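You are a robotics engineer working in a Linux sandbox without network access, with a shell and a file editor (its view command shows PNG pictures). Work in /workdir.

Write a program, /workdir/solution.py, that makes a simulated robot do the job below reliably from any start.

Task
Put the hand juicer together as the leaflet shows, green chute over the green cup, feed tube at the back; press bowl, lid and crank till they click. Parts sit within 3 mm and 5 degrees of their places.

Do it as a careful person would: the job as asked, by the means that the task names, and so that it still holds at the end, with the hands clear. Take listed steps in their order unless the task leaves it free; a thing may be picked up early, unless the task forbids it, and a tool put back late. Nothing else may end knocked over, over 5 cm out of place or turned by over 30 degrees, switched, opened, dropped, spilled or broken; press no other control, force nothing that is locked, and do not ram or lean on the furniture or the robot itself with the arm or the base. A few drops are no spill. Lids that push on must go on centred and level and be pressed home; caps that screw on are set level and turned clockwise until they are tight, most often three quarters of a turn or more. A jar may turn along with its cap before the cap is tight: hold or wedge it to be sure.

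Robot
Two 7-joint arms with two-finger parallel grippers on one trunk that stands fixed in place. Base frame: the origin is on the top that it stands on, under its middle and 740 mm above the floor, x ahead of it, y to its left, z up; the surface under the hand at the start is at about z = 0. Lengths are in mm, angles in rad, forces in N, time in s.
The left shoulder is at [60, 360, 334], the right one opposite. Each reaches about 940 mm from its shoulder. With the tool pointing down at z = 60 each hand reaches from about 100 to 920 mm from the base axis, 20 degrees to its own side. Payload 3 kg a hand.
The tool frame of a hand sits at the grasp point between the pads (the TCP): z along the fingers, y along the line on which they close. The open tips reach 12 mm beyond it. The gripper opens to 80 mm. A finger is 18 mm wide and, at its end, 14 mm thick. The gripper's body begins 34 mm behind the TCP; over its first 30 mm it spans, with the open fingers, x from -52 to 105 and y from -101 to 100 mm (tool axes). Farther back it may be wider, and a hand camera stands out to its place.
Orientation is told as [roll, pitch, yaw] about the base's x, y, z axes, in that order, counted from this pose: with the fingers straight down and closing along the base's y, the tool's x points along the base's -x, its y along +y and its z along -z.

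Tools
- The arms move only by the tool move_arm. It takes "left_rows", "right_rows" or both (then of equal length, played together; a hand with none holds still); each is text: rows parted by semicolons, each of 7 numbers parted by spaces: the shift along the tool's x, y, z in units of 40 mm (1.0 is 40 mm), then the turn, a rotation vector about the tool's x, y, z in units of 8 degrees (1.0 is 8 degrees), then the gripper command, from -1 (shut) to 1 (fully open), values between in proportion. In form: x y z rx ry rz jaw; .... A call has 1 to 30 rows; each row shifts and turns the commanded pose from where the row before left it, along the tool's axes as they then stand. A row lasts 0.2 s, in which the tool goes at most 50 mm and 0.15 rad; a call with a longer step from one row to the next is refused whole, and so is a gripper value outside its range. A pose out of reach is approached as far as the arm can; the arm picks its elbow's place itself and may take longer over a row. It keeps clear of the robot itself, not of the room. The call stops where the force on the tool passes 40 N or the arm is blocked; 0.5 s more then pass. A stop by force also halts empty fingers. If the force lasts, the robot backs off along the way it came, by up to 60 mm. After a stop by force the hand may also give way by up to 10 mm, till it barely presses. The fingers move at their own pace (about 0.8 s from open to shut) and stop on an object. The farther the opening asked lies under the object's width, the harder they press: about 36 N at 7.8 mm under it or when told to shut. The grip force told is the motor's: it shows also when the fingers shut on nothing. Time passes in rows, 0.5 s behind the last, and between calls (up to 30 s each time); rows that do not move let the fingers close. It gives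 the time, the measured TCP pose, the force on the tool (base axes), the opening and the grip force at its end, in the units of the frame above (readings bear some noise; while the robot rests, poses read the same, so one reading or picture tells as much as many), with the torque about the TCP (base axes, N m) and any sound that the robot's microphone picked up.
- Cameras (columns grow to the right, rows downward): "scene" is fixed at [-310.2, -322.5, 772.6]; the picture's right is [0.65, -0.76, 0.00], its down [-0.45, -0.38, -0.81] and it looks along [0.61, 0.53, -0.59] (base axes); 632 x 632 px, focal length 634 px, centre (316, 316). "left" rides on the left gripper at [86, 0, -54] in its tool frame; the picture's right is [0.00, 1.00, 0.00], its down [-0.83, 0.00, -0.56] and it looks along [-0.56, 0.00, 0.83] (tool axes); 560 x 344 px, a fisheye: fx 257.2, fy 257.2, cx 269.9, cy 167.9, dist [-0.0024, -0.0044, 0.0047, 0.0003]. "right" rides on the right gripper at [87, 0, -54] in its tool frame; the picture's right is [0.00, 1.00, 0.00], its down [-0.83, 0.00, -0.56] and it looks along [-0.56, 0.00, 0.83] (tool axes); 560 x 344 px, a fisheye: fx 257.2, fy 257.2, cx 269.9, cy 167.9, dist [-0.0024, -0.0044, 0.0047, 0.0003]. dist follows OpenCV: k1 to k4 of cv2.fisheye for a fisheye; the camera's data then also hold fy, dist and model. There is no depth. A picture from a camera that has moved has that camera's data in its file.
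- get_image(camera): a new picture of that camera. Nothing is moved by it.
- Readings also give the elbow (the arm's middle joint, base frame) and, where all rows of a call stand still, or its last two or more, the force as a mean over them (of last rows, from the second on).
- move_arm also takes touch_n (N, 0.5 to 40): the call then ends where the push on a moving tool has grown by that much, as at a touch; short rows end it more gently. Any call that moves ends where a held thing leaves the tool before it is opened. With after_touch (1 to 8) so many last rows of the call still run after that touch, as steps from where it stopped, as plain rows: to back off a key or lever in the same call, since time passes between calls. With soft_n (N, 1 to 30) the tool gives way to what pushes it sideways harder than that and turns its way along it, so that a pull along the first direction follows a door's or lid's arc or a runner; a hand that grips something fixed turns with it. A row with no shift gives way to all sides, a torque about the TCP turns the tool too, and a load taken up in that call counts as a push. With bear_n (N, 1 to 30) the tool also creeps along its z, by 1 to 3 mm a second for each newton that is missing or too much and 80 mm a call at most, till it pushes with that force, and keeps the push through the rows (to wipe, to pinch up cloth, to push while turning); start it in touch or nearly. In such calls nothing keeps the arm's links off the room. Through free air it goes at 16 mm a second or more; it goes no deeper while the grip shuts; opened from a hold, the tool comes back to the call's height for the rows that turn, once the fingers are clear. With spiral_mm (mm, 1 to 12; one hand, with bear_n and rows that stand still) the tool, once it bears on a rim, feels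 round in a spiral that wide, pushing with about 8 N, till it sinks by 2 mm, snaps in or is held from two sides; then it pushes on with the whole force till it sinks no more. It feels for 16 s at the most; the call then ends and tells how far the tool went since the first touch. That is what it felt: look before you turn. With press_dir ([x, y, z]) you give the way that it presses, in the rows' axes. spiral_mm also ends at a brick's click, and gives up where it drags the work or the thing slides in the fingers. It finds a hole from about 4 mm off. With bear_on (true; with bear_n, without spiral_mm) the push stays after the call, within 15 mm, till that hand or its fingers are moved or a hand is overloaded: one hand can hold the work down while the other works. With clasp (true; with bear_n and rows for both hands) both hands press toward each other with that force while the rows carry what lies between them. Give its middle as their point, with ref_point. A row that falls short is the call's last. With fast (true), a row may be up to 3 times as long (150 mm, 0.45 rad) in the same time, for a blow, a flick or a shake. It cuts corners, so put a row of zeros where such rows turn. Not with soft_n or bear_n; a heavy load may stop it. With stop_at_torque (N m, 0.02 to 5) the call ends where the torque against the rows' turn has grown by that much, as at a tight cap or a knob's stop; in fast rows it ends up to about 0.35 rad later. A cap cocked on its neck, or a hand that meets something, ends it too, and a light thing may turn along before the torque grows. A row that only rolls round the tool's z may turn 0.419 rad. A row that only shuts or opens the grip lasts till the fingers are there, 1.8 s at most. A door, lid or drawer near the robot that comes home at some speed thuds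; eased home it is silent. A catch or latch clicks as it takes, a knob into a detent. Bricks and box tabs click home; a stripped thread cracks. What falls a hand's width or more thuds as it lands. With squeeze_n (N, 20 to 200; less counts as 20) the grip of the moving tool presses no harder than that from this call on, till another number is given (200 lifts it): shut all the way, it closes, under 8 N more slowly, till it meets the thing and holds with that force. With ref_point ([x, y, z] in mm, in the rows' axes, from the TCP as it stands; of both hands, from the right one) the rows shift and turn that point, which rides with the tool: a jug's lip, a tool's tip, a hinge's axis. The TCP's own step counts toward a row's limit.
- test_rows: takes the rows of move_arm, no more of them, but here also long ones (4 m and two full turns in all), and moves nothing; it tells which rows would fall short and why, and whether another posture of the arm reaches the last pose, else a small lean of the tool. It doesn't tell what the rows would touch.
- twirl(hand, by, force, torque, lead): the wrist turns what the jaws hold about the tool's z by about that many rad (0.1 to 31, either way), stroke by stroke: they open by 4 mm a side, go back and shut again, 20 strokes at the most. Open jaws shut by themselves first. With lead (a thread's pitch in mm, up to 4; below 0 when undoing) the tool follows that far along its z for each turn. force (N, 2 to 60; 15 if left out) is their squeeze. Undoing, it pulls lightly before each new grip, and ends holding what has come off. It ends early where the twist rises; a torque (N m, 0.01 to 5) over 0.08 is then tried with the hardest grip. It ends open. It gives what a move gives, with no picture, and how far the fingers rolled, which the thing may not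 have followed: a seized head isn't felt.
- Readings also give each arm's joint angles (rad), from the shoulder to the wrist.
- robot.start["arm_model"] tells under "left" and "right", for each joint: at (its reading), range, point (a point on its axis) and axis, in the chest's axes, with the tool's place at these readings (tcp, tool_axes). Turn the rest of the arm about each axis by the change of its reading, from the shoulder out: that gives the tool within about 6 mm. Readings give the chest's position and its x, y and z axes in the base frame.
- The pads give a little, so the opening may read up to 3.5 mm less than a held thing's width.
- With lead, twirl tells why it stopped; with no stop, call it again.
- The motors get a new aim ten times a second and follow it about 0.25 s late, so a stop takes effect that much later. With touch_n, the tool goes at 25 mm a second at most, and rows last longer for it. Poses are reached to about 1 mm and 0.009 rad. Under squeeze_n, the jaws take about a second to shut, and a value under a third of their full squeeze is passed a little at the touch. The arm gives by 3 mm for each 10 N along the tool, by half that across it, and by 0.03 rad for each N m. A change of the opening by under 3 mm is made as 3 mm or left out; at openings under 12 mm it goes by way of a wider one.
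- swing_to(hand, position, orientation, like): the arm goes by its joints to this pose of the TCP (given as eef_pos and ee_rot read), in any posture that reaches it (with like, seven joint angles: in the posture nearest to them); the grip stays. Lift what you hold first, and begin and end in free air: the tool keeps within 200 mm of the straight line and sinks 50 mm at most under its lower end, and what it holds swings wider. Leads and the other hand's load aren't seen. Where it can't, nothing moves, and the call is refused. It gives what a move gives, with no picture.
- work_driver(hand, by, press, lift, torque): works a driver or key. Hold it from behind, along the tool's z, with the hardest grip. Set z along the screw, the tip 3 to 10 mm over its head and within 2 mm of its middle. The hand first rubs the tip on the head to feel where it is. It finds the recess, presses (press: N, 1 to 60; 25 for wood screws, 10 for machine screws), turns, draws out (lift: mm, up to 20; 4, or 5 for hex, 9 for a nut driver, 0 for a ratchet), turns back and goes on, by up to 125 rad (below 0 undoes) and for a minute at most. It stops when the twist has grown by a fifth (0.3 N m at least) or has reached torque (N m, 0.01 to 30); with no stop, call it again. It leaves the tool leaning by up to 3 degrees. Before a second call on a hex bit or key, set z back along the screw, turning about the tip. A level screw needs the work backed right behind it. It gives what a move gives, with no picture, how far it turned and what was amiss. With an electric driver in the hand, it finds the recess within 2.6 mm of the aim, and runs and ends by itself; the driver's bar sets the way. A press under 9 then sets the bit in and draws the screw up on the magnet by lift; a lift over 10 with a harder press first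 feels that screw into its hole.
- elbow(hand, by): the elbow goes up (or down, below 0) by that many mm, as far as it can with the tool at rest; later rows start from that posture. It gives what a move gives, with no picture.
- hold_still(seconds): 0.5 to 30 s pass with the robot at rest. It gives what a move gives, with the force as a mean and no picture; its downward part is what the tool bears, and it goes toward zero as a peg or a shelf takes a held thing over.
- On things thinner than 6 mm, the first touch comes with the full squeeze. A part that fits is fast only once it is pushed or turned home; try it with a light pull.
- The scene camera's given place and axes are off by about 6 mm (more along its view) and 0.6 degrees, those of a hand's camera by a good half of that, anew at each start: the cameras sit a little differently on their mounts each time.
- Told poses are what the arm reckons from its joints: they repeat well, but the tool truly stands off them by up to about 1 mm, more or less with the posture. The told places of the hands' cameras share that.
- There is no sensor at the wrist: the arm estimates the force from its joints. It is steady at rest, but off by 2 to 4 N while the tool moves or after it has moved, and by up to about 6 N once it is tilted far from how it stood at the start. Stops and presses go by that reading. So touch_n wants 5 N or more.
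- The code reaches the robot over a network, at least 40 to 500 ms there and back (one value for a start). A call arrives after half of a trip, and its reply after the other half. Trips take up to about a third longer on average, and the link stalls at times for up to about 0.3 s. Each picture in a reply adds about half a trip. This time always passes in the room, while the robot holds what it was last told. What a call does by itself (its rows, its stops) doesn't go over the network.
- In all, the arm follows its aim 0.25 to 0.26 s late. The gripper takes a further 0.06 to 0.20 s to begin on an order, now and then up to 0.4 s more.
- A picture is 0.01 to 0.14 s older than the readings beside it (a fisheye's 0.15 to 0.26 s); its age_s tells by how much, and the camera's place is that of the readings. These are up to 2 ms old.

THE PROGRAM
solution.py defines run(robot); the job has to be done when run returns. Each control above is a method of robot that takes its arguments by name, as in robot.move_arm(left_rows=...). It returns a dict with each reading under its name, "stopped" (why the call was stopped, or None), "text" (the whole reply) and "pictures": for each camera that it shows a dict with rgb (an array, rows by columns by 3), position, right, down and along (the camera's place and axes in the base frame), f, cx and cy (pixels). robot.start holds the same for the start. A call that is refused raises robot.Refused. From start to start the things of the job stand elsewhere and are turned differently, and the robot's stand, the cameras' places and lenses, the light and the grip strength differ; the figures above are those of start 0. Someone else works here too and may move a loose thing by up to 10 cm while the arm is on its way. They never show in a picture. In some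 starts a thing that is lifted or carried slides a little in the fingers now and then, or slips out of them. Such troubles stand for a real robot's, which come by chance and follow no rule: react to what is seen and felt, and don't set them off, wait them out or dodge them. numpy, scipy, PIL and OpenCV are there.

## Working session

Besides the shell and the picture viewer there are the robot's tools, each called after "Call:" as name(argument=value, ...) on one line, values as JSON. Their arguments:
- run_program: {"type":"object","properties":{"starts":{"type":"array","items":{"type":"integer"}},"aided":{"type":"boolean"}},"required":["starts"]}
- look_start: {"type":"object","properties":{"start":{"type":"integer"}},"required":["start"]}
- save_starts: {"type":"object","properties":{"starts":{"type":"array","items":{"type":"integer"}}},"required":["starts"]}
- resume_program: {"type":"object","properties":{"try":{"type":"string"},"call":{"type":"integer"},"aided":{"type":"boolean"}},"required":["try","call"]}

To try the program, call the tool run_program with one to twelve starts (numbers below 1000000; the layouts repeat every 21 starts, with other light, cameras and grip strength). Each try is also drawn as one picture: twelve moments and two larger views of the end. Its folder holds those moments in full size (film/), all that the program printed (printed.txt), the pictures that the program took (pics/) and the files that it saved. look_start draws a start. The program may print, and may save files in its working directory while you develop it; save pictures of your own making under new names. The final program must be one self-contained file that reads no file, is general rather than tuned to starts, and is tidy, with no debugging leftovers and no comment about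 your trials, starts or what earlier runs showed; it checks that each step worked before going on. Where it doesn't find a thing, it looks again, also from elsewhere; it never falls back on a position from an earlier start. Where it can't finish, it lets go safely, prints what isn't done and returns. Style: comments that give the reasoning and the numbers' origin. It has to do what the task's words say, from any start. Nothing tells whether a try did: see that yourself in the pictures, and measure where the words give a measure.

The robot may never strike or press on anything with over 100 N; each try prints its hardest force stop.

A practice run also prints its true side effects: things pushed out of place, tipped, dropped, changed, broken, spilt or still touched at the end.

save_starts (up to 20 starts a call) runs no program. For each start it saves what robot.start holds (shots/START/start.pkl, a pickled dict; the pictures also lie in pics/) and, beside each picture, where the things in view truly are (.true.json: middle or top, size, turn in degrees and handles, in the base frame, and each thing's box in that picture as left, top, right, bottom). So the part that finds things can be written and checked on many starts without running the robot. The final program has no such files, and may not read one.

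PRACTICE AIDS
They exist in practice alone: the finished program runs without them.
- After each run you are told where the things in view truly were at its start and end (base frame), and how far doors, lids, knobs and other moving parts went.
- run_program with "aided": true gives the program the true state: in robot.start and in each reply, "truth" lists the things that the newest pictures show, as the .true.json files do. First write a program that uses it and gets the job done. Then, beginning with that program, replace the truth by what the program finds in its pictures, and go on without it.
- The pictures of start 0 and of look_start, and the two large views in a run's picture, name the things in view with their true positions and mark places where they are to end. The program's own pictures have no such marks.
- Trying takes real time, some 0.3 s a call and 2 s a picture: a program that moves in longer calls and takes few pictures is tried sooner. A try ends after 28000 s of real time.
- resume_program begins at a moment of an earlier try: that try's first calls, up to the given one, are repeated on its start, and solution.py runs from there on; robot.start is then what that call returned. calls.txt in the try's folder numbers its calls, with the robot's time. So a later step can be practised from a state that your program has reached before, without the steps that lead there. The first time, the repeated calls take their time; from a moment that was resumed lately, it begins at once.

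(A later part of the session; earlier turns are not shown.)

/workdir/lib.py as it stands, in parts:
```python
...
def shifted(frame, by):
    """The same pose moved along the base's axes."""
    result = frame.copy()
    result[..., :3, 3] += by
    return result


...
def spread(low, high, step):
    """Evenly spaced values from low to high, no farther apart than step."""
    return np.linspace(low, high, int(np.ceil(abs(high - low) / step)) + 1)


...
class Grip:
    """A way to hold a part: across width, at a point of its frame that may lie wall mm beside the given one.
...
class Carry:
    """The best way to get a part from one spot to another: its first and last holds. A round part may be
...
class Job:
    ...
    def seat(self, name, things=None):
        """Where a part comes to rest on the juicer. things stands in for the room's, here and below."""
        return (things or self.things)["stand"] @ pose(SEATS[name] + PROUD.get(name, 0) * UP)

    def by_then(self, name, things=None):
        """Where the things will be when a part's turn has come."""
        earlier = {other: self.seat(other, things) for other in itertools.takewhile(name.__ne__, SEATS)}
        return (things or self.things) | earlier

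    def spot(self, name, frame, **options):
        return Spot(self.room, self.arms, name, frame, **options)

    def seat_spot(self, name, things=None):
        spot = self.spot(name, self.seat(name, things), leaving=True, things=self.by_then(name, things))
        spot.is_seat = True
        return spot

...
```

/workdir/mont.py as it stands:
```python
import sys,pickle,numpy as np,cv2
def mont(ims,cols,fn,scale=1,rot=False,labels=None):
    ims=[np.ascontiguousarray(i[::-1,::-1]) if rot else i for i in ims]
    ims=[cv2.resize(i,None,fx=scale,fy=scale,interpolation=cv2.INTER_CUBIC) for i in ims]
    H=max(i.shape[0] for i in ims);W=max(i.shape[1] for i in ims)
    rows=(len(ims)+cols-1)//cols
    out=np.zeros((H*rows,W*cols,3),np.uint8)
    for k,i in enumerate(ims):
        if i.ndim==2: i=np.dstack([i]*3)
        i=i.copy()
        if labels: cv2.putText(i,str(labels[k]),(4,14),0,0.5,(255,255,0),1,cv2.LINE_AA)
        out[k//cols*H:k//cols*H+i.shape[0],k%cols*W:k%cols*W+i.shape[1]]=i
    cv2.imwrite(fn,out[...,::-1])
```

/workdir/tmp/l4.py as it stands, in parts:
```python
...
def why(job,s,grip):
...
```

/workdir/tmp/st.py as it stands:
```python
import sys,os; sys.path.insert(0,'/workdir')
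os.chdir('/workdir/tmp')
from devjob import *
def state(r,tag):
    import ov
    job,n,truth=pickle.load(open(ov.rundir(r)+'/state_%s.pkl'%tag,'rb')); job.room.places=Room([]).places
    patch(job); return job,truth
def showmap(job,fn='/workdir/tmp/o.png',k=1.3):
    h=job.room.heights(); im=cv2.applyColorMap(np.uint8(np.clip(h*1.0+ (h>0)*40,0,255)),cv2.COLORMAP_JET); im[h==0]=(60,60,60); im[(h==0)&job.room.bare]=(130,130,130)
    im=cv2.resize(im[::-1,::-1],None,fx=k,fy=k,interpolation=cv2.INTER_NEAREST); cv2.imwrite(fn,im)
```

Call:
run_program(starts=[105,107,109,111,113,114], aided=true)

```text
start 105: the program ran to its end; ended at 1029 s after 615 calls; force stops 0; side effects: none; picture: runs/031_start105/film.png
truly, at the start (base frame, mm): juicer stand middle [348.0, 175.0, 58.0], turned -90.0 degrees; clear juice cup middle [305.0, -2.0, 26.0], turned -87.0 degrees; green pulp cup middle [560.0, -84.0, 26.0], turned -16.0 degrees; pip sieve middle [117.0, 126.0, 9.0], turned 28.0 degrees; orange sealing ring middle [478.0, 215.0, 20.0], turned -90.0 degrees; green wiper cage middle [215.0, 345.0, 26.0], turned 159.0 degrees; steel strainer middle [148.0, 245.0, 31.0], turned 5.0 degrees; brown auger middle [204.0, 27.0, 48.0], turned 101.0 degrees; white thrust washer middle [478.0, 140.0, 20.0], turned -90.0 degrees; green pusher middle [361.0, -93.0, 16.0], turned -68.0 degrees; juicing bowl middle [523.0, 485.0, 23.0], turned -97.0 degrees; juicer lid middle [375.0, 440.0, 26.0], turned -115.0 degrees; crank middle [431.0, 99.0, 14.0], turned -70.0 degrees; large white ring middle [458.0, -178.0, 20.0], turned -90.0 degrees; leaflet middle [642.0, 175.0, 133.0], turned -90.0 degrees; blue draining board middle [478.0, 100.0, 14.0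], turned -90.0 degrees
truly, at the end (base frame, mm): juicer stand middle [348.0, 175.0, 58.0], turned -90.0 degrees; clear juice cup middle [348.0, 261.0, 38.0], turned 33.0 degrees; green pulp cup middle [346.0, 90.0, 38.0], turned 4.0 degrees; pip sieve middle [348.0, 260.0, 63.0], turned 88.0 degrees; green wiper cage middle [348.0, 174.0, 116.0], turned -147.0 degrees; steel strainer middle [348.0, 175.0, 121.0], turned 92.0 degrees; brown auger middle [348.0, 175.0, 146.0], turned 145.0 degrees; white thrust washer middle [348.0, 175.0, 150.0], turned -51.0 degrees; green pusher middle [374.0, 175.0, 178.0], turned -159.0 degrees; juicing bowl middle [348.0, 173.0, 109.0], turned -90.0 degrees; juicer lid middle [348.0, 175.0, 154.0], turned -90.0 degrees; crank middle [431.0, 99.0, 14.0], turned -70.0 degrees; leaflet middle [642.0, -450.0, 133.0], turned -90.0 degrees; swivel spout middle [473.0, -489.0, 45.0], turned 180.0 degrees
Trying again, as the lid isn't where it was.
Trying again, as there is no way to take the crank.
Trying again, as there is no way to take the crank.
Trying again, as there is no way to take the crank.
Trying again, as there is no way to take the crank.
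Trying again, as there is no way to take the crank.
Trying again, as there is no way to take the crank.
Trying again, as there is no way to take the crank.
Trying again, as there is no way to take the crank.
Trying again, as there is no way to take the crank.
Trying again, as there is no way to take the crank.
Trying again, as there is no way to take the crank.
Trying again, as there is no way to take the crank.
Trying again, as there is no way to take the crank.
Trying again, as there is no way to take the crank.
Trying again, as there is no way to take the crank.
Trying again, as there is no way to take the crank.
Stopped, as the crank has been tried too often. Not done: crank.

start 107: the program ran to its end; ended at 633 s after 511 calls; force stops 0; side effects: none; picture: runs/031_start107/film.png
truly, at the start (base frame, mm): juicer stand middle [348.0, 75.0, 58.0], turned -90.0 degrees; clear juice cup middle [265.0, -106.0, 26.0], turned 74.0 degrees; green pulp cup middle [368.0, -202.0, 26.0], turned -90.0 degrees; pip sieve middle [361.0, -115.0, 9.0], turned -72.0 degrees; orange sealing ring middle [485.0, 99.0, 20.0], turned -87.0 degrees; green wiper cage middle [128.0, 213.0, 26.0], turned 10.0 degrees; steel strainer middle [146.0, 82.0, 31.0], turned 31.0 degrees; brown auger middle [285.0, -203.0, 48.0], turned -151.0 degrees; white thrust washer middle [488.0, 24.0, 20.0], turned -87.0 degrees; green pusher middle [466.0, -208.0, 16.0], turned -172.0 degrees; juicing bowl middle [513.0, 308.0, 23.0], turned -71.0 degrees; juicer lid middle [351.0, 315.0, 26.0], turned 78.0 degrees; crank middle [237.0, 82.0, 9.0], turned 89.0 degrees; large white ring middle [458.0, -278.0, 20.0], turned -90.0 degrees; large white ring middle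 [458.0, -342.0, 20.0], turned -90.0 degrees; small white ring middle [393.0, -278.0, 20.0], turned -90.0 degrees
truly, at the end (base frame, mm): juicer stand middle [348.0, 75.0, 58.0], turned -90.0 degrees; clear juice cup middle [348.0, 161.0, 38.0], turned 74.0 degrees; green pulp cup middle [348.0, -11.0, 38.0], turned 165.0 degrees; pip sieve middle [348.0, 161.0, 63.0], turned -102.0 degrees; green wiper cage middle [349.0, 75.0, 116.0], turned 11.0 degrees; steel strainer middle [349.0, 75.0, 121.0], turned -104.0 degrees; brown auger middle [348.0, 75.0, 146.0], turned -138.0 degrees; green pusher middle [375.0, 75.0, 176.0], turned 142.0 degrees; juicing bowl middle [348.0, 73.0, 109.0], turned -90.0 degrees; juicer lid middle [348.0, 75.0, 152.0], turned -90.0 degrees; crank middle [347.0, 34.0, 204.0], turned -91.0 degrees; leaflet middle [642.0, -550.0, 133.0], turned -90.0 degrees; large white ring middle [458.0, -342.0, 20.0], turned -90.0 degrees; small white ring middle [393.0, -342.0, 20.0], turned -90.0 degrees

start 109: the program ran to its end; ended at 778 s after 498 calls; force stops 0; side effects: none; picture: runs/031_start109/film.png
truly, at the start (base frame, mm): juicer stand middle [340.0, 56.0, 58.0], turned -97.0 degrees; clear juice cup middle [343.0, -124.0, 26.0], turned 0.0 degrees; green pulp cup middle [371.0, -199.0, 26.0], turned -95.0 degrees; pip sieve middle [228.0, -189.0, 9.0], turned -96.0 degrees; orange sealing ring middle [480.0, 144.0, 20.0], turned -90.0 degrees; green wiper cage middle [194.0, 60.0, 26.0], turned -39.0 degrees; steel strainer middle [209.0, 285.0, 31.0], turned 164.0 degrees; white thrust washer middle [480.0, 69.0, 20.0], turned -90.0 degrees; green pusher middle [589.0, -261.0, 16.0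], turned -155.0 degrees; juicing bowl middle [461.0, 291.0, 23.0], turned -83.0 degrees; juicer lid middle [327.0, 305.0, 26.0], turned 47.0 degrees; crank middle [200.0, -86.0, 9.0], turned -161.0 degrees; leaflet middle [634.0, 156.0, 133.0], turned -90.0 degrees; large white ring middle [458.0, -278.0, 20.0], turned -90.0 degrees; small white ring middle [393.0, -278.0, 20.0], turned -90.0 degrees; large white ring middle [458.0, -342.0, 20.0], turned -90.0 degrees
truly, at the end (base frame, mm): juicer stand middle [368.0, 56.0, 58.0], turned -82.0 degrees; clear juice cup middle [356.0, 142.0, 38.0], turned 159.0 degrees; green pulp cup middle [382.0, -29.0, 38.0], turned -69.0 degrees; pip sieve middle [356.0, 142.0, 63.0], turned -57.0 degrees; green wiper cage middle [368.0, 56.0, 116.0], turned -60.0 degrees; steel strainer middle [369.0, 56.0, 121.0], turned -113.0 degrees; brown auger middle [368.0, 56.0, 146.0], turned 87.0 degrees; white thrust washer middle [480.0, 69.0, 20.0], turned -90.0 degrees; green pusher middle [589.0, -261.0, 16.0], turned -155.0 degrees; juicing bowl middle [368.0, 54.0, 109.0], turned -82.0 degrees; juicer lid middle [327.0, 305.0, 26.0], turned 47.0 degrees; crank middle [200.0, -86.0, 9.0], turned -161.0 degrees; leaflet middle [642.0, -550.0, 133.0], turned -90.0 degrees; large white ring middle [458.0, -342.0, 20.0], turned -90.0 degrees; small white ring middle [393.0, -342.0, 20.0], turned -90.0 degrees; blue valve middle [325.0, -342.0, 41.0], turned -90.0 degrees
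Trying again, as there is no way to take the washer.
Trying again, as there is no way to take the washer.
Trying again, as there is no way to take the washer.
Trying again, as there is no way to take the washer.
Trying again, as there is no way to take the washer.
Trying again, as there is no way to take the washer.
Trying again, as there is no way to take the washer.
Trying again, as there is no way to take the washer.
Trying again, as there is no way to take the washer.
Trying again, as there is no way to take the washer.
Trying again, as there is no way to take the washer.
Trying again, as there is no way to take the washer.
Trying again, as there is no way to take the washer.
Trying again, as there is no way to take the washer.
Trying again, as there is no way to take the washer.
Trying again, as there is no way to take the washer.
Stopped, as the washer has been tried too often. Not done: washer, lid, pusher, crank.

start 111: the program ran to its end; ended at 635 s after 551 calls; force stops 0; side effects: none; picture: runs/031_start111/film.png
truly, at the start (base frame, mm): juicer stand middle [287.0, 402.0, 58.0], turned -18.0 degrees; clear juice cup middle [355.0, 206.0, 26.0], turned 64.0 degrees; green pulp cup middle [390.0, 104.0, 26.0], turned -78.0 degrees; pip sieve middle [92.0, 144.0, 9.0], turned -38.0 degrees; orange sealing ring middle [492.0, 413.0, 20.0], turned -92.0 degrees; green wiper cage middle [183.0, 605.0, 26.0], turned -56.0 degrees; steel strainer middle [284.0, 551.0, 31.0], turned 177.0 degrees; brown auger middle [203.0, 225.0, 48.0], turned 59.0 degrees; white thrust washer middle [490.0, 338.0, 20.0], turned -92.0 degrees; green pusher middle [522.0, 89.0, 16.0], turned 94.0 degrees; juicing bowl middle [491.0, 654.0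, 23.0], turned -179.0 degrees; juicer lid middle [349.0, 690.0, 26.0], turned -96.0 degrees; crank middle [486.0, 227.0, 39.0], turned -92.0 degrees; blue draining board middle [488.0, 298.0, 14.0], turned -92.0 degrees; leaflet middle [642.0, 375.0, 133.0], turned -90.0 degrees; large white ring middle [458.0, 22.0, 20.0], turned -90.0 degrees
truly, at the end (base frame, mm): juicer stand middle [287.0, 402.0, 58.0], turned -18.0 degrees; clear juice cup middle [357.0, 223.0, 26.0], turned -175.0 degrees; green pulp cup middle [390.0, 104.0, 26.0], turned -78.0 degrees; pip sieve middle [92.0, 144.0, 9.0], turned -38.0 degrees; orange sealing ring middle [492.0, 413.0, 20.0], turned -92.0 degrees; green wiper cage middle [183.0, 605.0, 26.0], turned -56.0 degrees; steel strainer middle [284.0, 551.0, 31.0], turned 177.0 degrees; brown auger middle [203.0, 225.0, 48.0], turned 59.0 degrees; white thrust washer middle [490.0, 338.0, 20.0], turned -92.0 degrees; green pusher middle [522.0, 89.0, 16.0], turned 94.0 degrees; juicing bowl middle [491.0, 654.0, 23.0], turned -179.0 degrees; juicer lid middle [349.0, 690.0, 26.0], turned -96.0 degrees; crank middle [486.0, 227.0, 39.0], turned -92.0 degrees; swivel spout middle [473.0, -289.0, 45.0], turned 180.0 degrees; valve shroud middle [428.0, -445.0, 23.0], turned -90.0 degrees; leaflet middle [642.0, -250.0, 133.0], turned -90.0 degrees
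Stopped, as the clear cup has been tried too often. Not done: clear cup, green cup, sieve, ring, bowl, cage, strainer, auger, washer, lid, pusher, crank.

start 113: the program ran to its end; ended at 928 s after 632 calls; force stops 0; side effects: none; picture: runs/031_start113/film.png
truly, at the start (base frame, mm): juicer stand middle [363.0, 117.0, 58.0], turned -95.0 degrees; clear juice cup middle [347.0, -70.0, 26.0], turned 19.0 degrees; green pulp cup middle [393.0, -150.0, 26.0], turned -93.0 degrees; pip sieve middle [217.0, -123.0, 9.0], turned 34.0 degrees; orange sealing ring middle [478.0, 115.0, 20.0], turned -90.0 degrees; green wiper cage middle [306.0, 355.0, 26.0], turned -81.0 degrees; steel strainer middle [149.0, 49.0, 31.0], turned -88.0 degrees; brown auger middle [232.0, -43.0, 48.0], turned -76.0 degrees; white thrust washer middle [478.0, 40.0, 20.0], turned -90.0 degrees; green pusher middle [572.0, -257.0, 16.0], turned 10.0 degrees; juicing bowl middle [575.0, 367.0, 23.0], turned -91.0 degrees; juicer lid middle [185.0, 212.0, 26.0], turned -149.0 degrees; crank middle [478.0, -71.0, 39.0], turned -90.0 degrees; leaflet middle [643.0, 53.0, 133.0], turned -91.0 degrees; large white ring middle [458.0, -278.0, 20.0], turned -90.0 degrees; large white ring middle [458.0, -342.0, 20.0], turned -90.0 degrees
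truly, at the end (base frame, mm): juicer stand middle [363.0, 117.0, 58.0], turned -95.0 degrees; clear juice cup middle [370.0, 204.0, 38.0], turned 177.0 degrees; green pulp cup middle [356.0, 32.0, 38.0], turned -68.0 degrees; pip sieve middle [370.0, 203.0, 63.0], turned 75.0 degrees; green wiper cage middle [364.0, 117.0, 116.0], turned -100.0 degrees; steel strainer middle [363.0, 117.0, 121.0], turned -120.0 degrees; brown auger middle [362.0, 118.0, 146.0], turned 25.0 degrees; white thrust washer middle [481.0, 49.0, 19.0], turned -76.0 degrees; green pusher middle [572.0, -257.0, 16.0], turned 10.0 degrees; juicing bowl middle [363.0, 116.0, 109.0], turned -94.0 degrees; juicer lid middle [185.0, 212.0, 26.0], turned -149.0 degrees; crank middle [478.0, -71.0, 39.0], turned -90.0 degrees; leaflet middle [642.0, -550.0, 133.0], turned -90.0 degrees; large white ring middle [458.0, -342.0, 20.0], turned -90.0 degrees; small white ring middle [393.0, -342.0, 20.0], turned -90.0 degrees
Trying again, as dropped on purpose.
Trying again, as the clear cup lies otherwise than it seemed.
Trying again, as dropped on purpose.
Trying again, as dropped on purpose.
Trying again, as there is no way to take the washer.
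Trying again, as there is no way to take the washer.
Trying again, as there is no way to take the washer.
Trying again, as there is no way to take the washer.
Trying again, as there is no way to take the washer.
Trying again, as there is no way to take the washer.
Trying again, as there is no way to take the washer.
Trying again, as there is no way to take the washer.
Trying again, as there is no way to take the washer.
Trying again, as there is no way to take the washer.
Trying again, as there is no way to take the washer.
Trying again, as there is no way to take the washer.
Trying again, as there is no way to take the washer.
Trying again, as there is no way to take the washer.
Stopped, as the washer has been tried too often. Not done: washer, lid, pusher, crank.

start 114: the program ran to its end; ended at 1514 s after 880 calls; force stops 0; side effects: none; picture: runs/031_start114/film.png
truly, at the start (base frame, mm): juicer stand middle [319.0, 65.0, 58.0], turned -89.0 degrees; clear juice cup middle [292.0, -132.0, 26.0], turned -78.0 degrees; green pulp cup middle [416.0, -202.0, 26.0], turned -97.0 degrees; pip sieve middle [142.0, -251.0, 9.0], turned 92.0 degrees; orange sealing ring middle [481.0, 121.0, 20.0], turned -90.0 degrees; green wiper cage middle [117.0, 205.0, 26.0], turned -81.0 degrees; steel strainer middle [365.0, 370.0, 31.0], turned 20.0 degrees; brown auger middle [123.0, -49.0, 48.0], turned -67.0 degrees; white thrust washer middle [481.0, 46.0, 20.0], turned -90.0 degrees; green pusher middle [532.0, -219.0, 16.0], turned 177.0 degrees; juicing bowl middle [343.0, 255.0, 23.0], turned 175.0 degrees; juicer lid middle [146.0, 85.0, 26.0], turned -2.0 degrees; crank middle [465.0, 11.0, 18.0], turned -4.0 degrees; large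 white ring middle [458.0, -278.0, 20.0], turned -90.0 degrees; large white ring middle [458.0, -342.0, 20.0], turned -90.0 degrees; leaflet middle [643.0, 62.0, 133.0], turned -88.0 degrees
truly, at the end (base frame, mm): juicer stand middle [319.0, 65.0, 58.0], turned -89.0 degrees; clear juice cup middle [318.0, 151.0, 38.0], turned -110.0 degrees; green pulp cup middle [322.0, -21.0, 38.0], turned -51.0 degrees; pip sieve middle [317.0, 151.0, 63.0], turned 106.0 degrees; green wiper cage middle [319.0, 64.0, 116.0], turned -84.0 degrees; steel strainer middle [320.0, 64.0, 121.0], turned 50.0 degrees; brown auger middle [319.0, 65.0, 146.0], turned -88.0 degrees; white thrust washer middle [319.0, 65.0, 150.0], turned 166.0 degrees; green pusher middle [346.0, 65.0, 176.0], turned 103.0 degrees; juicing bowl middle [319.0, 63.0, 109.0], turned -89.0 degrees; juicer lid middle [319.0, 65.0, 152.0], turned -89.0 degrees; crank middle [441.0, 260.0, 21.0], turned -45.0 degrees; leaflet middle [642.0, -550.0, 133.0], turned -90.0 degrees; large white ring middle [458.0, -342.0, 20.0], turned -90.0 degrees; small white ring middle [393.0, -342.0, 20.0], turned -90.0 degrees
Trying again, as dropped on purpose.
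Trying again, as the clear cup lies otherwise than it seemed.
Trying again, as the clear cup lies otherwise than it seemed.
Trying again, as the clear cup has slipped out.
Trying again, as the clear cup lies otherwise than it seemed.
Trying again, as the cage has moved.
Trying again, as dropped on purpose.
Trying again, as there is no way to take the crank.
Trying again, as there is no way to take the crank.
Trying again, as there is no way to take the crank.
Trying again, as there is no way to take the crank.
Trying again, as there is no way to take the crank.
Trying again, as there is no way to take the crank.
Trying again, as there is no way to take the crank.
Trying again, as there is no way to take the crank.
Trying again, as there is no way to take the crank.
Trying again, as there is no way to take the crank.
Trying again, as there is no way to take the crank.
Trying again, as there is no way to take the crank.
Trying again, as there is no way to take the crank.
Trying again, as there is no way to take the crank.
Trying again, as there is no way to take the crank.
Trying again, as there is no way to take the crank.
Stopped, as the crank has been tried too often. Not done: crank.
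```

```bash
cd /workdir; python3 sm.py 31 | cut -c1-1500
```

```text
031_start105: | clear#82 | clear c#82 R 0.0/0.0 | green c#109 R 0.3/0.3 | sieve#136 R 0.3/0.3 | ring#165 R 0.3/0.3 | inspect#195 | bowl#211 L 0.0/0.0 snap {KNOCKING green cup} {knock cost 1.819886069626557} | cage#272 R 0.6/0.6 {REFUSED #285 swing_to 222 308 147 } SLID[50](0.27>0.53 #2) | straine#307 t t R 0.5/0.6 | auger#343 R 0.0/0.0 | washer#370 R 0.3/0.3 | lid#394 L 0.3/0.3 m0.29(v67) {refind lid [67] False 1s} !!the lid isn't where it was {refind lid [68, 69] True 281 419 0 tilt 0.0 err -0.5 -1.0 -0.1 y0.1 m0.48/0.63 2s} | lid#417 R 0.3/0.3 {REFUSED #426 swing_to 307 407 151 } m0.24(v70) m0.27(v71) snap | pusher#463 R 0.0/0.0 | crank#491 {no plan} !!there is no way to take the crank {refind crank [81, 82] True 445 147 19 tilt 2.0 err 0.3 -0.8 -0.8 m0.46/0.59 29s} | crank#499 {no plan} !!there is no way to take the crank {refind crank [83, 84] True 445 147 19 tilt 2.0 err 0.3 -0.8 -0.9 m0.45/0.60 27s} | crank#507 {no plan} !!there is no way to take the crank {refind crank [85, 86] True 445 147 19 tilt 2.0 err 0.4 -0.7 -0.8 m0.46/0.58 24s} | crank#515 {no plan} !!there is no way to take the crank {refind crank [87, 88] True 445 147 19 tilt 2.0 err 0.2 -0.7 -0.8 m0.45/0.59 34s} | crank#523 {no plan} !!there is no way to take the crank {refind crank [89, 90] True 445 147 19 tilt 2.0 err 0.2 -0.6 -0.8 m0.45/0.58 20s} | crank#531 {no plan} !!there is no way to take the crank {refind crank [91, 92] True 445 147 19 tilt 2.0 err 0.1 -0.6 -0.7 m0.44/0.58 18s} | crank#539 {no plan}
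031_start107: <#31 79.9   swung> | clear#82 | clear c#82 R 0.3/0.3 | green c#107 R 0.3/0.3 | sieve#133 R 0.0/0.0 | ring#161 R 0.0/0.0 | inspect#187 | bowl#204 R 0.0/0.0 snap | cage#246 R 0.0/0.0 | straine#271 R 0.3/0.3 | auger#305 R 0.6/0.6 | washer#328 R 0.3/0.3 {KNOCKING clear cup} {knock cost inf} | lid#354 R 0.0/0.0 snap | pusher#395 R 0.0/0.0 | crank#423 R3relay 0.1/0.0 HERR[-3.7, 1.9, 1.4] snap | inspect#490 {end t633 real 1421 swings 90}
031_start109: <#8 80.1   swung> | clear#83 | clear c#83 R 0.0/0.0 | green c#110 R 0.3/0.3 | sieve#137 R 0.6/0.6 | ring#164 R 0.0/0.0 | inspect#189 | bowl#205 R 0.0/0.0 snap | cage#241 R 0.0/0.0 {KNOCKING green cup} {knock cost 1.8032510542346247} | straine#276 R 0.3/0.3 fit_[52]0.19 R 0.3/0.3 | auger#321 t*6 L 0.6/0.6 | washer#373 {no plan} !!there is no way to take the washer {refind washer [60, 61] True 478 69 20 tilt 0.0 err -1.9 -0.3 2.3 m0.65/0.85 1s} | washer#381 {no plan} !!there is no way to take the washer {refind washer [62, 63] True 478 69 19 tilt 0.0 err -1.8 -0.4 1.6 m0.67/0.85 1s} | washer#389 {no plan} !!there is no way to take the washer {refind washer [64, 65] True 478 69 20 tilt 0.0 err -2.0 -0.3 2.1 m0.64/0.84 1s} | washer#397 {no plan} !!there is no way to take the washer {refind washer [66, 67] True 478 69 21 tilt 0.0 err -2.0 -0.2 2.8 m0.65/0.83 1s} | washer#405 {no plan} !!there is no way to take the washer {refind washer [68, 69] True 478 69 20 tilt 0.0 err -1.9 -0.2 2.5 m0.64/0.84 1s} | washer#413 {no plan} !!there is no way to take the washer {refind washer [70, 71] True 478 69 20 tilt 0.0 err -2.0 -0.1 2.5 m0.67/0.85 1s} | washer#421 {no plan} !!there is no way to take the washer {refind washer [72, 73] True 478 69 21 tilt 0.0 err -2.0 0.0 2.8 m0.65/0.83 1s} | washer#429 {no plan} !!there is no way to take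 the washer {refind washer [74, 75] True 478 69 20 tilt 0.0 err -1.9 -0.3 2.4 m0.66/0.84 1s} | washer#437 {no plan} !!there is no way to take the 
031_start111: | clear#82 | clear c#82 t*6 {no plan} R 0.0/0.0 | clear c#113 t*6 {no plan} R 0.0/0.0 | clear c#144 t*6 {no plan} R 0.0/0.0 | clear c#175 t*6 {no plan} R 0.0/0.0 | clear c#206 t*6 {no plan} R 0.0/0.0 | clear c#237 t*6 {no plan} R 0.0/0.0 | clear c#268 t*6 {no plan} R 0.0/0.0 | clear c#299 t*6 {no plan} R 0.0/0.0 | clear c#330 t*6 {no plan} R 0.0/0.0 m0.35(v58) | clear c#361 t*6 {no plan} R 0.0/0.0 | clear c#392 t*6 {no plan} R 0.0/0.0 | clear c#423 t*6 {no plan} R 0.0/0.0 | clear c#454 t*6 {no plan} R 0.0/0.0 | clear c#485 t*6 {no plan} R 0.0/0.0 | clear c#516 t*6 {no plan} R 0.0/0.0 !!the clear cup has been tried too often {end t635 real 1440 swings 45}
031_start113: <#8 80.0   swung> <#32 80.0   swung> | clear#83 | clear c#83 R 0.0/0.0 {DROPPING clear cup} !!dropped on purpose {refind clear cup [20, 21] True 350 -62 24 tilt 1.5 err 1.7 -1.5 -1.1 m0.51/0.59 14s} | inspect#114 | clear c#114 L2relay 0.1/0.0 !!the clear cup lies otherwise than it seemed | clear c#134 L2relay 0.2/0.0 SLID[29](0.40>0.59 #1) | green c#189 R 0.0/0.0 | sieve#215 R 0.3/0.3 | ring#243 R 0.0/0.0 | inspect#266 | bowl#282 L 0.0/0.0 snap | cage#331 R 0.0/0.0 | straine#355 R 0.6/0.6 {DROPPING strainer} !!dropped on purpose {REFUSED #382 swing_to 60 20 260 } {refind strainer [62, 63] True 261 -115 25 tilt 1.5 err -0.1 -0.5 0.5 m0.55/0.74 17s} | inspect#385 | straine#403 L1relay 0.1/0.0 | auger#455 R 0.0/0.0 | washer#479 R 0.0/0.0 {DROPPING washer} !!dropped on purpose {refind washer [81, 82] True 481 47 18 tilt 0.6 err 0.5 -0.6 0.5 m0.51/0.62 7s} | inspect#509 | washer#525 {no plan} !!there is no way to take the washer {refind washer [87, 88] True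 481 47 18 tilt 0.7 err 0.7 -0.8 0.7 m0.51/0.63 4s} | washer#533 {no plan} !!there is no way to take the washer {refind washer [89, 90] True 481 47 18 tilt 0.7 err 0.5 -0.8 0.9 m0.57/0.67 4s} | washer#541 {no plan} !!there is no way to take the washer {refind washer [91, 92] True 481 47 18 tilt 0.7 err 0.3 -0.8 0.7 m0.56/0.67 9s} | washer#549 {no plan} !!there is no way to take the washer {refind washer [93, 94] True 481 47 18 tilt 0.7 err 0.5 -0.8 0.5 m0.57/0.68 3s} | washer#557 {no plan} !!there is no way to take
031_start114: | clear#83 | clear c#83 R 0.3/0.3 {DROPPING clear cup} !!dropped on purpose {refind clear cup [20, 21] True 142 -110 24 tilt 1.5 err 1.0 -2.1 -0.4 m0.36/0.56 14s} | inspect#116 | clear c#116 L2relay 0.3/0.0 !!the clear cup lies otherwise than it seemed | clear c#134 L2relay 0.3/0.0 !!the clear cup lies otherwise than it seemed | clear c#153 L2relay 0.3/0.0 {REFUSED #173 swing_to 179 -169 131 } <#187 37.4 stopped in row 3 (left hand): the held thing left the tool  []> !!the clear cup has slipped out {refind clear cup [29, 30] True 191 -109 24 tilt 1.5 err 0.5 -0.2 -0.4 m0.42/0.64 13s} | inspect#201 | clear c#201 L2relay 0.2/0.0 !!the clear cup lies otherwise than it seemed | clear c#219 R 1.0/0.6 fit_[37]0.42 | green c#259 R 0.0/0.0 | sieve#286 t t t L 0.6/0.6 {REFUSED #310 swing_to 142 -253 127 } m0.29(v46) | ring#335 L 0.0/0.0 | inspect#383 | bowl#404 R 0.0/0.0 snap | cage#443 R 0.0/0.0 m0.17(v70) {refind cage [70] True 198 245 -1 tilt 0.0 err 1.1 0.7 -0.7 m0.50/0.69 0s} !!the cage has moved | cage#456 R 0.0/0.0 | straine#481 R 0.0/0.0 | auger#509 R 0.6/0.6 {DROPPING auger} !!dropped on purpose {refind auger [82, 83] True 105 -57 0 tilt 0.0 err 1.4 -0.2 -0.5 m0.49/0.71 20s} | inspect#539 | auger#556 L 0.6/0.6 | washer#594 {no plan} [crank to 415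 285 0]R2relay 0.2/0.0 hand[95]0.34 HERR[-1.3, 3.8, 0.5] | washer#655 L 0.0/0.0 SLID[101](0.18>0.65 #1) HERR[-1.7, -5.2, -0.3] | lid#679 R 0.3/0.3 m0.32(v103) m0.33(v104) snap | pusher#726 R 0.0/0.0 | crank#755 {no plan}
```

```bash
cd /workdir && cat tmp/l4.py | head -40; ls runs/031_start105 runs/031_start109 runs/031_start114 | grep state | tr '\n' ' '; grep -m8 "test:" runs/031_start111/log.txt | cut -c1-260; grep -A12 "== crank call 755" runs/031_start114/log.txt | cut -c1-200
```

```text
from st import *
def why(job,s,grip):
    room=job.room
    for arm in job.arms:
        T=s.tools(grip); flat=T.reshape(-1,4,4); lean=tilt_of(flat@FINGERS_DOWN)
        _,sh=arm.kinematics.solve(shifted(flat,HIGH_LOOK*UP)); q,sl=arm.kinematics.solve(flat)
        body=arm.kinematics.hull(q); fp=apply(flat,finger_points(grip.opening))
        fb=(fp[...,2]<s.maps[0][room.cells(fp)]).any(1); bb=(body[...,2]<s.maps[1][room.cells(body)]+3); nb=len(BODY)
        code=[('-' if lean[i]>1.5 else 'k' if not np.isfinite(sl[i]+sh[i]) else 'f'*int(fb[i])+'h'*int(bb[i,:nb].any())+'a'*int(bb[i,nb:].any())) or '%.0f'%min(s.costs[arm,grip].ravel()[i],99) for i in range(len(flat))]
        print(arm.side)
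        c=np.array(code).reshape(T.shape[:2])
        for r in (c.T if c.shape[1]<4 else c): print(' '.join('%3s'%c for c in r))
if __name__=='__main__':
    job,truth=state('26:52','crank'); print(job.things['crank'].round(2))
    why(job,job.spot('crank',job.things['crank']),GRIPS['crank'][0]); why(job,job.seat_spot('crank'),GRIPS['crank'][0]); showmap(job)
    print(job.room.open_places('crank',4))
state_auger.pkl state_bowl.pkl state_cage.pkl state_clear82.pkl state_clear_cup.pkl state_crank.pkl state_crank499.pkl state_crank507.pkl state_crank515.pkl state_crank523.pkl state_crank531.pkl state_crank539.pkl state_crank547.pkl state_crank555.pkl state_crank563.pkl state_crank571.pkl state_crank579.pkl state_crank587.pkl state_crank595.pkl state_crank603.pkl state_crank611.pkl state_green_cup.pkl state_inspect195.pkl state_lid.pkl state_lid417.pkl state_pusher.pkl state_ring.pkl state_sieve.pkl state_strainer.pkl state_washer.pkl state_auger.pkl state_bowl.pkl state_cage.pkl state_clear83.pkl state_clear_cup.pkl state_green_cup.pkl state_inspect189.pkl state_ring.pkl state_sieve.pkl state_strainer.pkl state_washer.pkl state_washer381.pkl state_washer389.pkl state_washer397.pkl state_washer405.pkl state_washer413.pkl state_washer421.pkl state_washer429.pkl state_washer437.pkl state_washer445.pkl state_washer453.pkl state_washer461.pkl state_washer469.pkl state_washer477.pkl state_washer485.pkl state_washer493.pkl state_auger.pkl state_auger556.pkl state_bowl.pkl state_cage.pkl state_cage456.pkl state_clear83.pkl state_clear_cup.pkl state_clear_cup116.pkl state_clear_cup134.pkl state_clear_cup153.pkl state_clear_cup201.pkl state_clear_cup219.pkl state_crank.pkl state_crank764.pkl state_crank772.pkl state_crank780.pkl state_crank788.pkl state_crank796.pkl state_crank804.pkl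 state_crank812.pkl state_crank820.pkl state_crank828.pkl state_crank836.pkl state_crank844.pkl state_crank852.pkl state_crank860.pkl state_crank868.pkl state_crank876.pkl state_green_cup.pkl state_inspect116.pkl state_inspect201.pkl state_inspect383.pkl state_inspect539.pkl state_lid.pkl state_pusher.pkl state_ring.pkl state_sieve.pkl state_strainer.pkl state_washer.pkl state_washer655.pkl       #83 test: right hand would fall short: row 6, 7 (row 6: the arm would meet the other arm; short by 76.0 mm and 0.209 rad; no clear posture reaches the last pose from here; it does with the tool turned by [0.454
      #84 test: right hand would fall short: row 7, 8, 9 (row 7: the arm would meet the other arm; short by 39.0 mm and 0.209 rad; no clear posture reaches the last pose from here; it does with the tool turned by [0.
      #85 test: right hand would fall short: row 6, 7 (row 6: the arm would meet the other arm; short by 76.0 mm and 0.209 rad; no clear posture reaches the last pose from here)
      #86 test: right hand would fall short: row 8, 9, 10 (row 8: the arm would meet the other arm; short by 50.0 mm and 0.314 rad; no clear posture reaches the last pose from here; it does with the tool turned by [0
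      #87 test: right hand would fall short: row 7, 8, 9 (row 7: the arm would meet the other arm; short by 38.0 mm and 0.209 rad; no clear posture reaches the last pose from here; it does with the tool turned by [0.
      #88 test: right hand would fall short: row 8, 9, 10 (row 8: the arm would meet the other arm; short by 49.0 mm and 0.314 rad; no clear posture reaches the last pose from here; it does with the tool turned by [0
      #114 test: right hand would fall short: row 6, 7, 8 (row 6: the arm would meet the other arm; short by 7.0 mm and 0.07 rad; no clear posture reaches the last pose from here; it does with the tool turned by [0.45
      #115 test: right hand would fall short: row 5, 6, 7, 8 (row 5: the arm would meet the other arm; short by 23.0 mm and 0.175 rad; no clear posture reaches the last pose from here; it does with the tool turned by 
== crank call 755 t1108 real 2001
  no plan
  !! there is no way to take the crank
  refind crank [114, 115] True 408 293 2 tilt 0.3 err 1.5 -0.1 -0.7 m0.49/0.60 19s
== crank call 764 t1120 real 2034
  no plan
  !! there is no way to take the crank
  refind crank [116, 117] True 408 294 2 tilt 0.3 err 1.3 0.1 -0.7 m0.48/0.59 18s
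== crank call 772 t1148 real 2081
  no plan
  !! there is no way to take the crank
  refind crank [118, 119] True 408 293 2 tilt 0.3 err 1.4 -0.0 -0.7 m0.48/0.59 17s
== crank call 780 t1174 real 2118
```

```bash
cd /workdir/tmp && cat > d1.py <<'E'
from l4 import *
from mont import mont
ims=[]
for r,tag,n in (('31:105','crank499','crank'),('31:109','washer381','washer'),('31:113','washer533','washer'),('31:114','crank764','crank'),('31:111','clear_cup','clear cup')):
    job,truth=state(r,tag); f=job.things[n]; s=job.spot(n,f); seat=job.seat_spot(n); t=time.time(); c=Carry(s,seat)
    print(r,n,f[:3,3].round(),f[:3,2].round(2),'start',{(a.side[0],(GRIPS[n]+FALLEN_GRIPS.get(n,[])).index(g)):round(v.min(),1) for (a,g),v in s.costs.items()},'seat',{(a.side[0],GRIPS[n].index(g)):round(v.min(),1) for (a,g),v in seat.costs.items()},'carry',c.cost, truth[n])
    showmap(job,k=1); im=cv2.imread('o.png')[...,::-1]; ims.append(np.ascontiguousarray(im[40:440,120:700]))
mont(ims,3,'o.png',1)
E
python3 d1.py
```

```text
31:105 crank [445. 147.  19.] [-0.84 -0.36 -0.4 ] start {('l', 0): np.float64(inf), ('l', 1): np.float64(inf), ('l', 2): np.float64(inf), ('l', 3): np.float64(inf), ('l', 4): np.float64(inf), ('r', 0): np.float64(inf), ('r', 1): np.float64(inf), ('r', 2): np.float64(inf), ('r', 3): np.float64(inf), ('r', 4): np.float64(inf)} seat {('l', 0): np.float64(0.3), ('r', 0): np.float64(0.0)} carry inf {'name': 'crank', 'centre': [431.0, 99.0, 14.0], 'size': [95.0, 22.0, 63.0], 'yaw': -70.0, 'tilt': 113, 'foot_top_z': [-17.0, 45.0]}
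31:109 washer [478.  69.  20.] [-0. -0.  1.] start {('l', 0): np.float64(inf), ('r', 0): np.float64(inf)} seat {('l', 0): np.float64(1.0), ('r', 0): np.float64(1.0)} carry inf {'name': 'white thrust washer', 'centre': [480.0, 69.0, 20.0], 'size': [28.0, 28.0, 4.0], 'yaw': -90.0, 'tilt': 0, 'foot_top_z': [18.0, 23.0]}
31:113 washer [481.  47.  18.] [0.14 0.6  0.79] start {('l', 0): np.float64(inf), ('r', 0): np.float64(inf)} seat {('l', 0): np.float64(1.1), ('r', 0): np.float64(1.0)} carry inf {'name': 'white thrust washer', 'centre': [481.0, 49.0, 19.0], 'size': [28.0, 28.0, 4.0], 'yaw': -76.0, 'tilt': 35, 'foot_top_z': [7.0, 32.0]}
31:114 crank [408. 293.   2.] [ 0.21 -0.21  0.95] start {('l', 0): np.float64(inf), ('r', 0): np.float64(inf)} seat {('l', 0): np.float64(0.0), ('r', 0): np.float64(0.1)} carry inf {'name': 'crank', 'centre': [441.0, 260.0, 21.0], 'size': [95.0, 22.0, 63.0], 'yaw': -45.0, 'tilt': 17, 'foot_top_z': [-23.0, 65.0]}
31:111 clear cup [355. 206.  -1.] [ 0. -0.  1.] start {('l', 0): np.float64(1.6), ('l', 1): np.float64(1.9), ('r', 0): np.float64(1.0), ('r', 1): np.float64(1.3)} seat {('l', 0): np.float64(inf), ('l', 1): np.float64(inf), ('r', 0): np.float64(4.5), ('r', 1): np.float64(5.1)} carry 6.222400210662073 {'name': 'clear juice cup', 'centre': [355.0, 206.0, 26.0], 'size': [54.0, 53.0, 52.0], 'yaw': 64.0, 'tilt': 0, 'foot_top_z': [0.0, 52.0]}
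```

View /workdir/tmp/o.png

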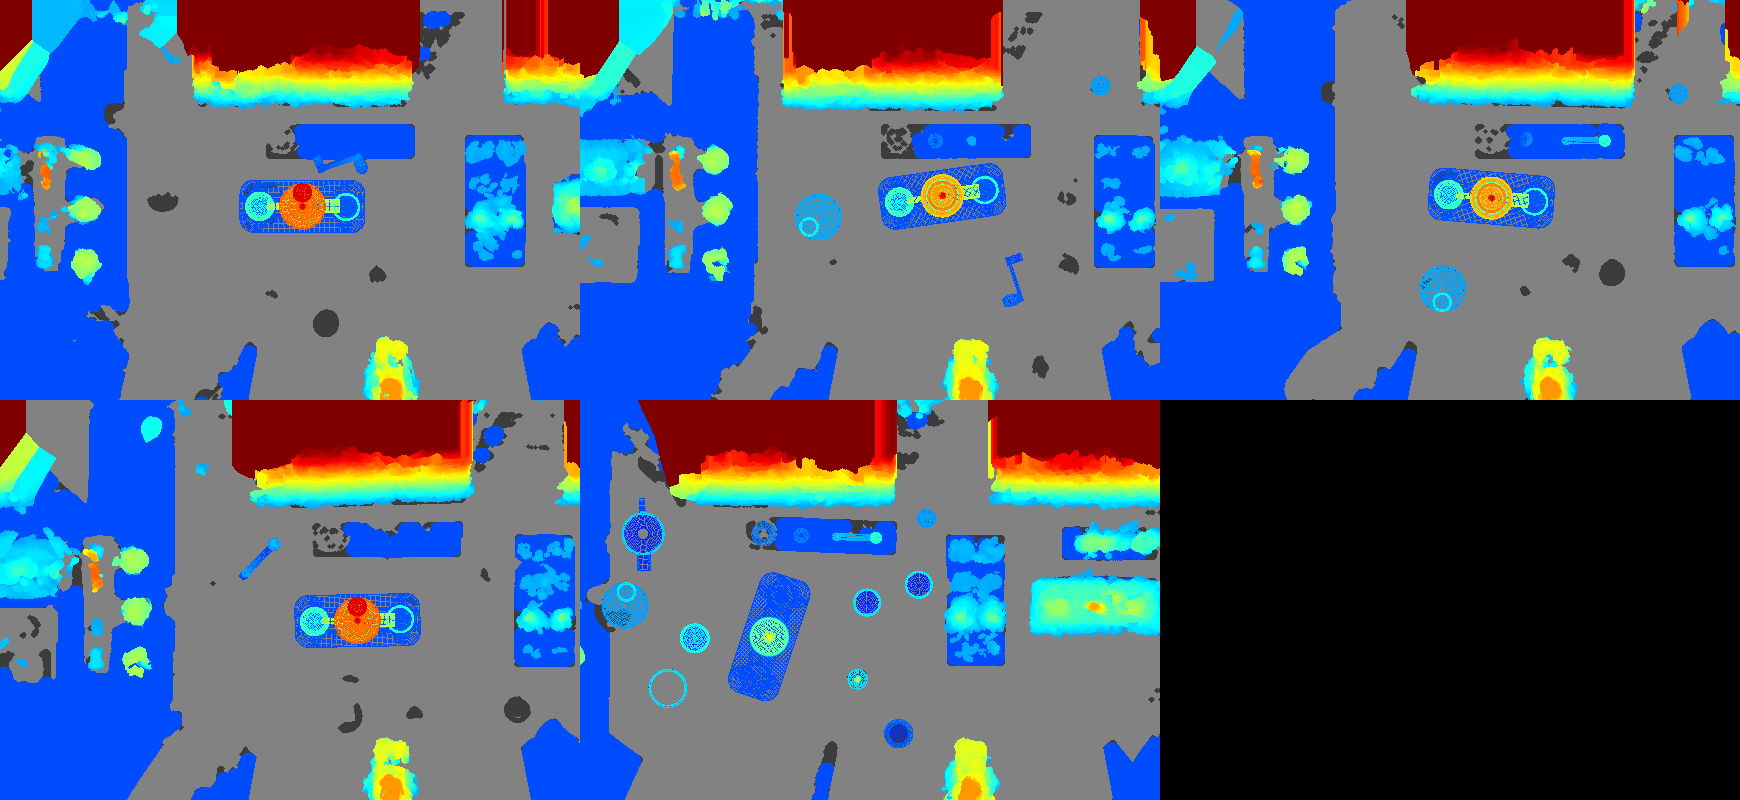

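```bash
cd /workdir/tmp && cat > d2.py <<'E'
from l4 import *
job,truth=state('31:105','clear82'); f=job.things['crank']; print(f.round(2),truth['crank'])
for th in (None,job.by_then('crank')):
    s=job.spot('crank',f,things=th); print({(a.side[0],(GRIPS['crank']+FALLEN_GRIPS['crank']).index(g)):float(round(v.min(),1)) for (a,g),v in s.costs.items()}, Carry(s,job.seat_spot('crank')).cost)
j2,_=state('31:105','crank499'); f2=j2.things['crank']; print(f2.round(2))
s=job.spot('crank',f2); print({(a.side[0],(GRIPS['crank']+FALLEN_GRIPS['crank']).index(g)):float(round(v.min(),1)) for (a,g),v in s.costs.items()})
job.arms=job.arms[1:]
for g in FALLEN_GRIPS['crank'][1::2]: why(job,s,g)
for r,tag,n in (('31:109','washer381','washer'),('31:113','washer533','washer')):
    job,truth=state(r,tag); g=Grip(27.5, (0, 0, 2.2), reach=3.7, gap=8,pitches=spread(-1.05,1.05,0.15),yaws=spread(0,2*np.pi,0.131)[1:])
    s=job.spot(n,job.things[n],grips=[g]); print(r,s.cost,[(np.isfinite(v).sum()) for v in s.costs.values()])
    for d in (15,30,45):
        th=job.things|{m:shifted(job.things[m],(-d,0,0)) for m in ['stand',*job.seated]}; print(d,job.spot(n,job.things[n],things=th).cost)
job.arms=job.arms[1:]; why(job,job.spot(n,job.things[n]),GRIPS[n][0])
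E
python3 d2.py
```

```text
[[  0.32  -0.44  -0.84 443.24]
 [ -0.93   0.01  -0.37 145.55]
 [  0.17   0.9   -0.4   18.59]
 [  0.     0.     0.     1.  ]] {'name': 'crank', 'centre': [431.0, 99.0, 14.0], 'size': [95.0, 22.0, 63.0], 'yaw': -70.0, 'tilt': 113, 'foot_top_z': [-17.0, 45.0]}
{('l', 0): inf, ('l', 1): inf, ('l', 2): inf, ('l', 3): inf, ('l', 4): inf, ('r', 0): inf, ('r', 1): inf, ('r', 2): inf, ('r', 3): inf, ('r', 4): inf} inf
{('l', 0): inf, ('l', 1): inf, ('l', 2): inf, ('l', 3): inf, ('l', 4): inf, ('r', 0): inf, ('r', 1): inf, ('r', 2): inf, ('r', 3): inf, ('r', 4): inf} inf
[[  0.32  -0.44  -0.84 444.98]
 [ -0.93   0.02  -0.36 147.02]
 [  0.17   0.9   -0.4   18.96]
 [  0.     0.     0.     1.  ]]
{('l', 0): inf, ('l', 1): inf, ('l', 2): inf, ('l', 3): inf, ('l', 4): inf, ('r', 0): inf, ('r', 1): inf, ('r', 2): inf, ('r', 3): inf, ('r', 4): inf}
right
  -   -   -   -   -   -   -   - fha  fh  fh  fh  fh  fh  fh   h   h   h   h  fh  fh  fh  fh  fh fha   -   -   -   -   -   -   -   -   -   -   -
  -   -   -   -   -   -   -   -   -   -   k   k   k   k   k  fh   h   h   h   h  fh  fh  fh  fh  fh  fh  fh   -   -   -   -   -   -   -   -   -
right
fha  fh   h  fh  fh   f  fh   k   k   k   -   -   -   -   -   -   -
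  -   -   -   -   -   -   -   k   k   k  fh  fh   f  fh   h  fh  fh
31:109 inf [np.int64(0), np.int64(0)]
15 1.1881882912843866
30 1.138460424031683
45 0.8377271514124219
31:113 inf [np.int64(0), np.int64(0)]
15 inf
30 inf
45 2.1517086056617276
right
  f  fh  fh   h  fh  fh  fh  fh  fh  fh  fh  fh  fh  fh  fh   h fha  fh  fh  fh  fh  fh  fh  fh
 fh  fh  fh   h  fh  fh fha fha fha fha fha fha fha fha fha  ha  fh  fh  fh  fh  fh  fh  fh  fh
fha fha fha  ha fha  fh  fh  fh  fh  fh  fh  fh  fh  fh  fh   h  fh  fh fha fha fha fha fha fha
  k   k   k   k fha fha fha fha fha fha fha  fh  fh  fh  fh   h  fh  fh  fh  fh  fh  fh fha   k
 fh  fh  fh   h  fh  fh  fh  fh  fh  fh fha   k   k   k   k   k   k fha fha fha fha fha fha  fh
  k   k   k   k   k fha fha fha fha fha fha  fh  fh  fh  fh   h  fh  fh  fh  fh fha fha   k   k
 fh  fh  fh   h  fh  fh  fh  fh fha fha   k   k   k   k   k   k   k fha fha fha fha fha fha  fh
  -   -   -   -   -   -   - fha fha fha fha  fh  fh  fh  fh   h  fh  fh  fh  fh fha fha   k   k
 fh  fh  fh   h  fh  fh  fh  fh fha fha   k   k   -   -   -   -   -   -   - fha fha fha fha  fh
```

```bash
cd /workdir && awk '/^== lid call 417/,/^== crank/' runs/031_start105/log.txt | grep -v "fit in_hand" | cut -c1-190; python3 ov.py 31:105 74,75,81,82 1.3
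```

```text
== lid call 417 t501 real 1183
  plan lid right grip 0 cost 2.2 lean 0.30 0.30 to 348 175 128
      REFUSED #426 swing_to 307 407 151 it found no way there; nothing moved
    sight confirm lid [70] merit 0.24 score 0.57 at 282.7 420.4 0.6 step 1.2 1.4 0.4 err 0.7 0.4 0.3 y0.3
      #431 t524 r {'touch_n': 6.0} pos 307.6 407.5 89.8 F -0.6 3.5 0.4 w 52.8   []
    sight confirm lid [70, 71] merit 0.27 score 0.56 at 282.9 420.2 1.0 step 0.2 -0.2 0.4 err 0.9 0.2 0.7 y0.5
      #434 t528 r {'touch_n': 6.0} pos 307.5 407.6 49.5 F 0.4 -0.1 -0.1 w 52.8   []
      #435 t529 r {'squeeze_n': 200} pos 307.7 407.6 49.5 F 0.3 -0.1 -0.1 w 35.3   []
    held err 1.3 0.6 1.2 y0.1 stand err 0.4 0.4 -0.4 y-0.3
    fit fit_near [72] score 0.53 shown 0.93 step -0.9 -0.6 -0.1 / -0.1 0.2 -0.2
    held err 2.4 0.7 0.8 y-0.6 stand err -0.2 1.4 -0.1 y-0.5
    fit fit_near [73] score 0.51 shown 0.83 step 0.1 0.1 -0.1 / -0.2 0.3 0.1
      #444 t539 r {'touch_n': 6.0} pos 375.8 175.3 204.6 F -1.5 1.0 -2.0 w 35.3   []
      #445 t541 r {'touch_n': 6.0} pos 376.6 174.9 176.8 F 0.5 1.2 0.7 w 35.3 stopped in row 1 (right hand): TOUCH  []
    fit fit_near [74] score 0.54 shown 0.59 step 0.0 -0.0 -0.1 / -0.1 0.2 -0.0
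    fit sits [74] score 0.58 shown 0.99 step 0.1 0.4 0.0 / 0.4 0.2 0.6
    TRUE miss 0.0 0.0 2.3 y0.0 stand err -0.1 1.3 -0.1 y-0.4
  plan lid right grip press cost 1.9 lean 0.01 0.01 to 349 176 128
    fit fit_near [75] score 0.56 shown 0.99 step 1.1 -0.2 0.0 / 0.3 0.1 0.2
      #460 t560 r {'touch_n': 26} pos 347.3 174.7 171.9 F 0.0 1.5 2.0 w 49.3 stopped in row 15 (right hand): TOUCH snap []
      #462 t565 r {'touch_n': 33} pos 346.6 175.4 171.9 F 0.3 2.2 2.1 w 49.7 stopped in row 17 (right hand): TOUCH  []
== pusher call 463 t566 real 1292
  plan pusher right grip 0 cost 1.8 lean 0.00 0.01 to 374 175 160
    sight confirm pusher [76] merit 0.51 score 0.71 at 361.5 -92.9 0.5 step 0.2 0.4 -0.2 err 0.5 0.1 1.3
      #472 t577 r {'touch_n': 6.0} pos 361.3 -93.2 73.1 F 0.0 1.8 0.9 w 52.5   []
    sight confirm pusher [76, 77] merit 0.54 score 0.69 at 361.5 -92.5 -0.3 step -0.0 0.4 -0.8 err 0.5 0.5 0.4
      #475 t580 r {'touch_n': 6.0} pos 361.0 -92.1 32.4 F 0.8 1.7 0.2 w 52.5   []
      #476 t581 r {'squeeze_n': 200} pos 361.1 -92.1 32.4 F 0.8 1.8 0.1 w 35.3   []
    held err 0.5 -0.0 0.3 stand err -0.3 0.2 0.0 y-0.2
    fit fit_near [78] score 0.57 shown 1.00 step 0.2 -0.4 0.9 / 0.0 0.0 0.1
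    held err -0.2 0.1 0.8 stand err -0.7 -0.0 0.9 y-0.1
    fit fit_near [79] score 0.54 shown 0.97 step 0.2 0.0 1.6 / 0.1 -0.1 -0.1
      #486 t594 r {'touch_n': 6.0} pos 374.9 174.8 203.7 F 0.1 2.0 0.9 w 35.0   []
      #487 t595 r {'touch_n': 6.0} pos 374.7 174.7 193.8 F 0.4 1.1 0.0 w 35.0 stopped in row 1 (right hand): TOUCH  []
    fit fit_near [80] score 0.55 shown 0.92 step -0.4 -0.0 0.9 / 0.1 0.0 -0.1
    fit sits [80] score 0.62 shown 0.87 step -0.1 0.4 -0.6 / 0.1 -0.0 -0.0
    TRUE miss 0.0 -1.3 1.2  stand err -0.7 0.1 0.9 y-0.3
== crank call 491 t598 real 1336
```

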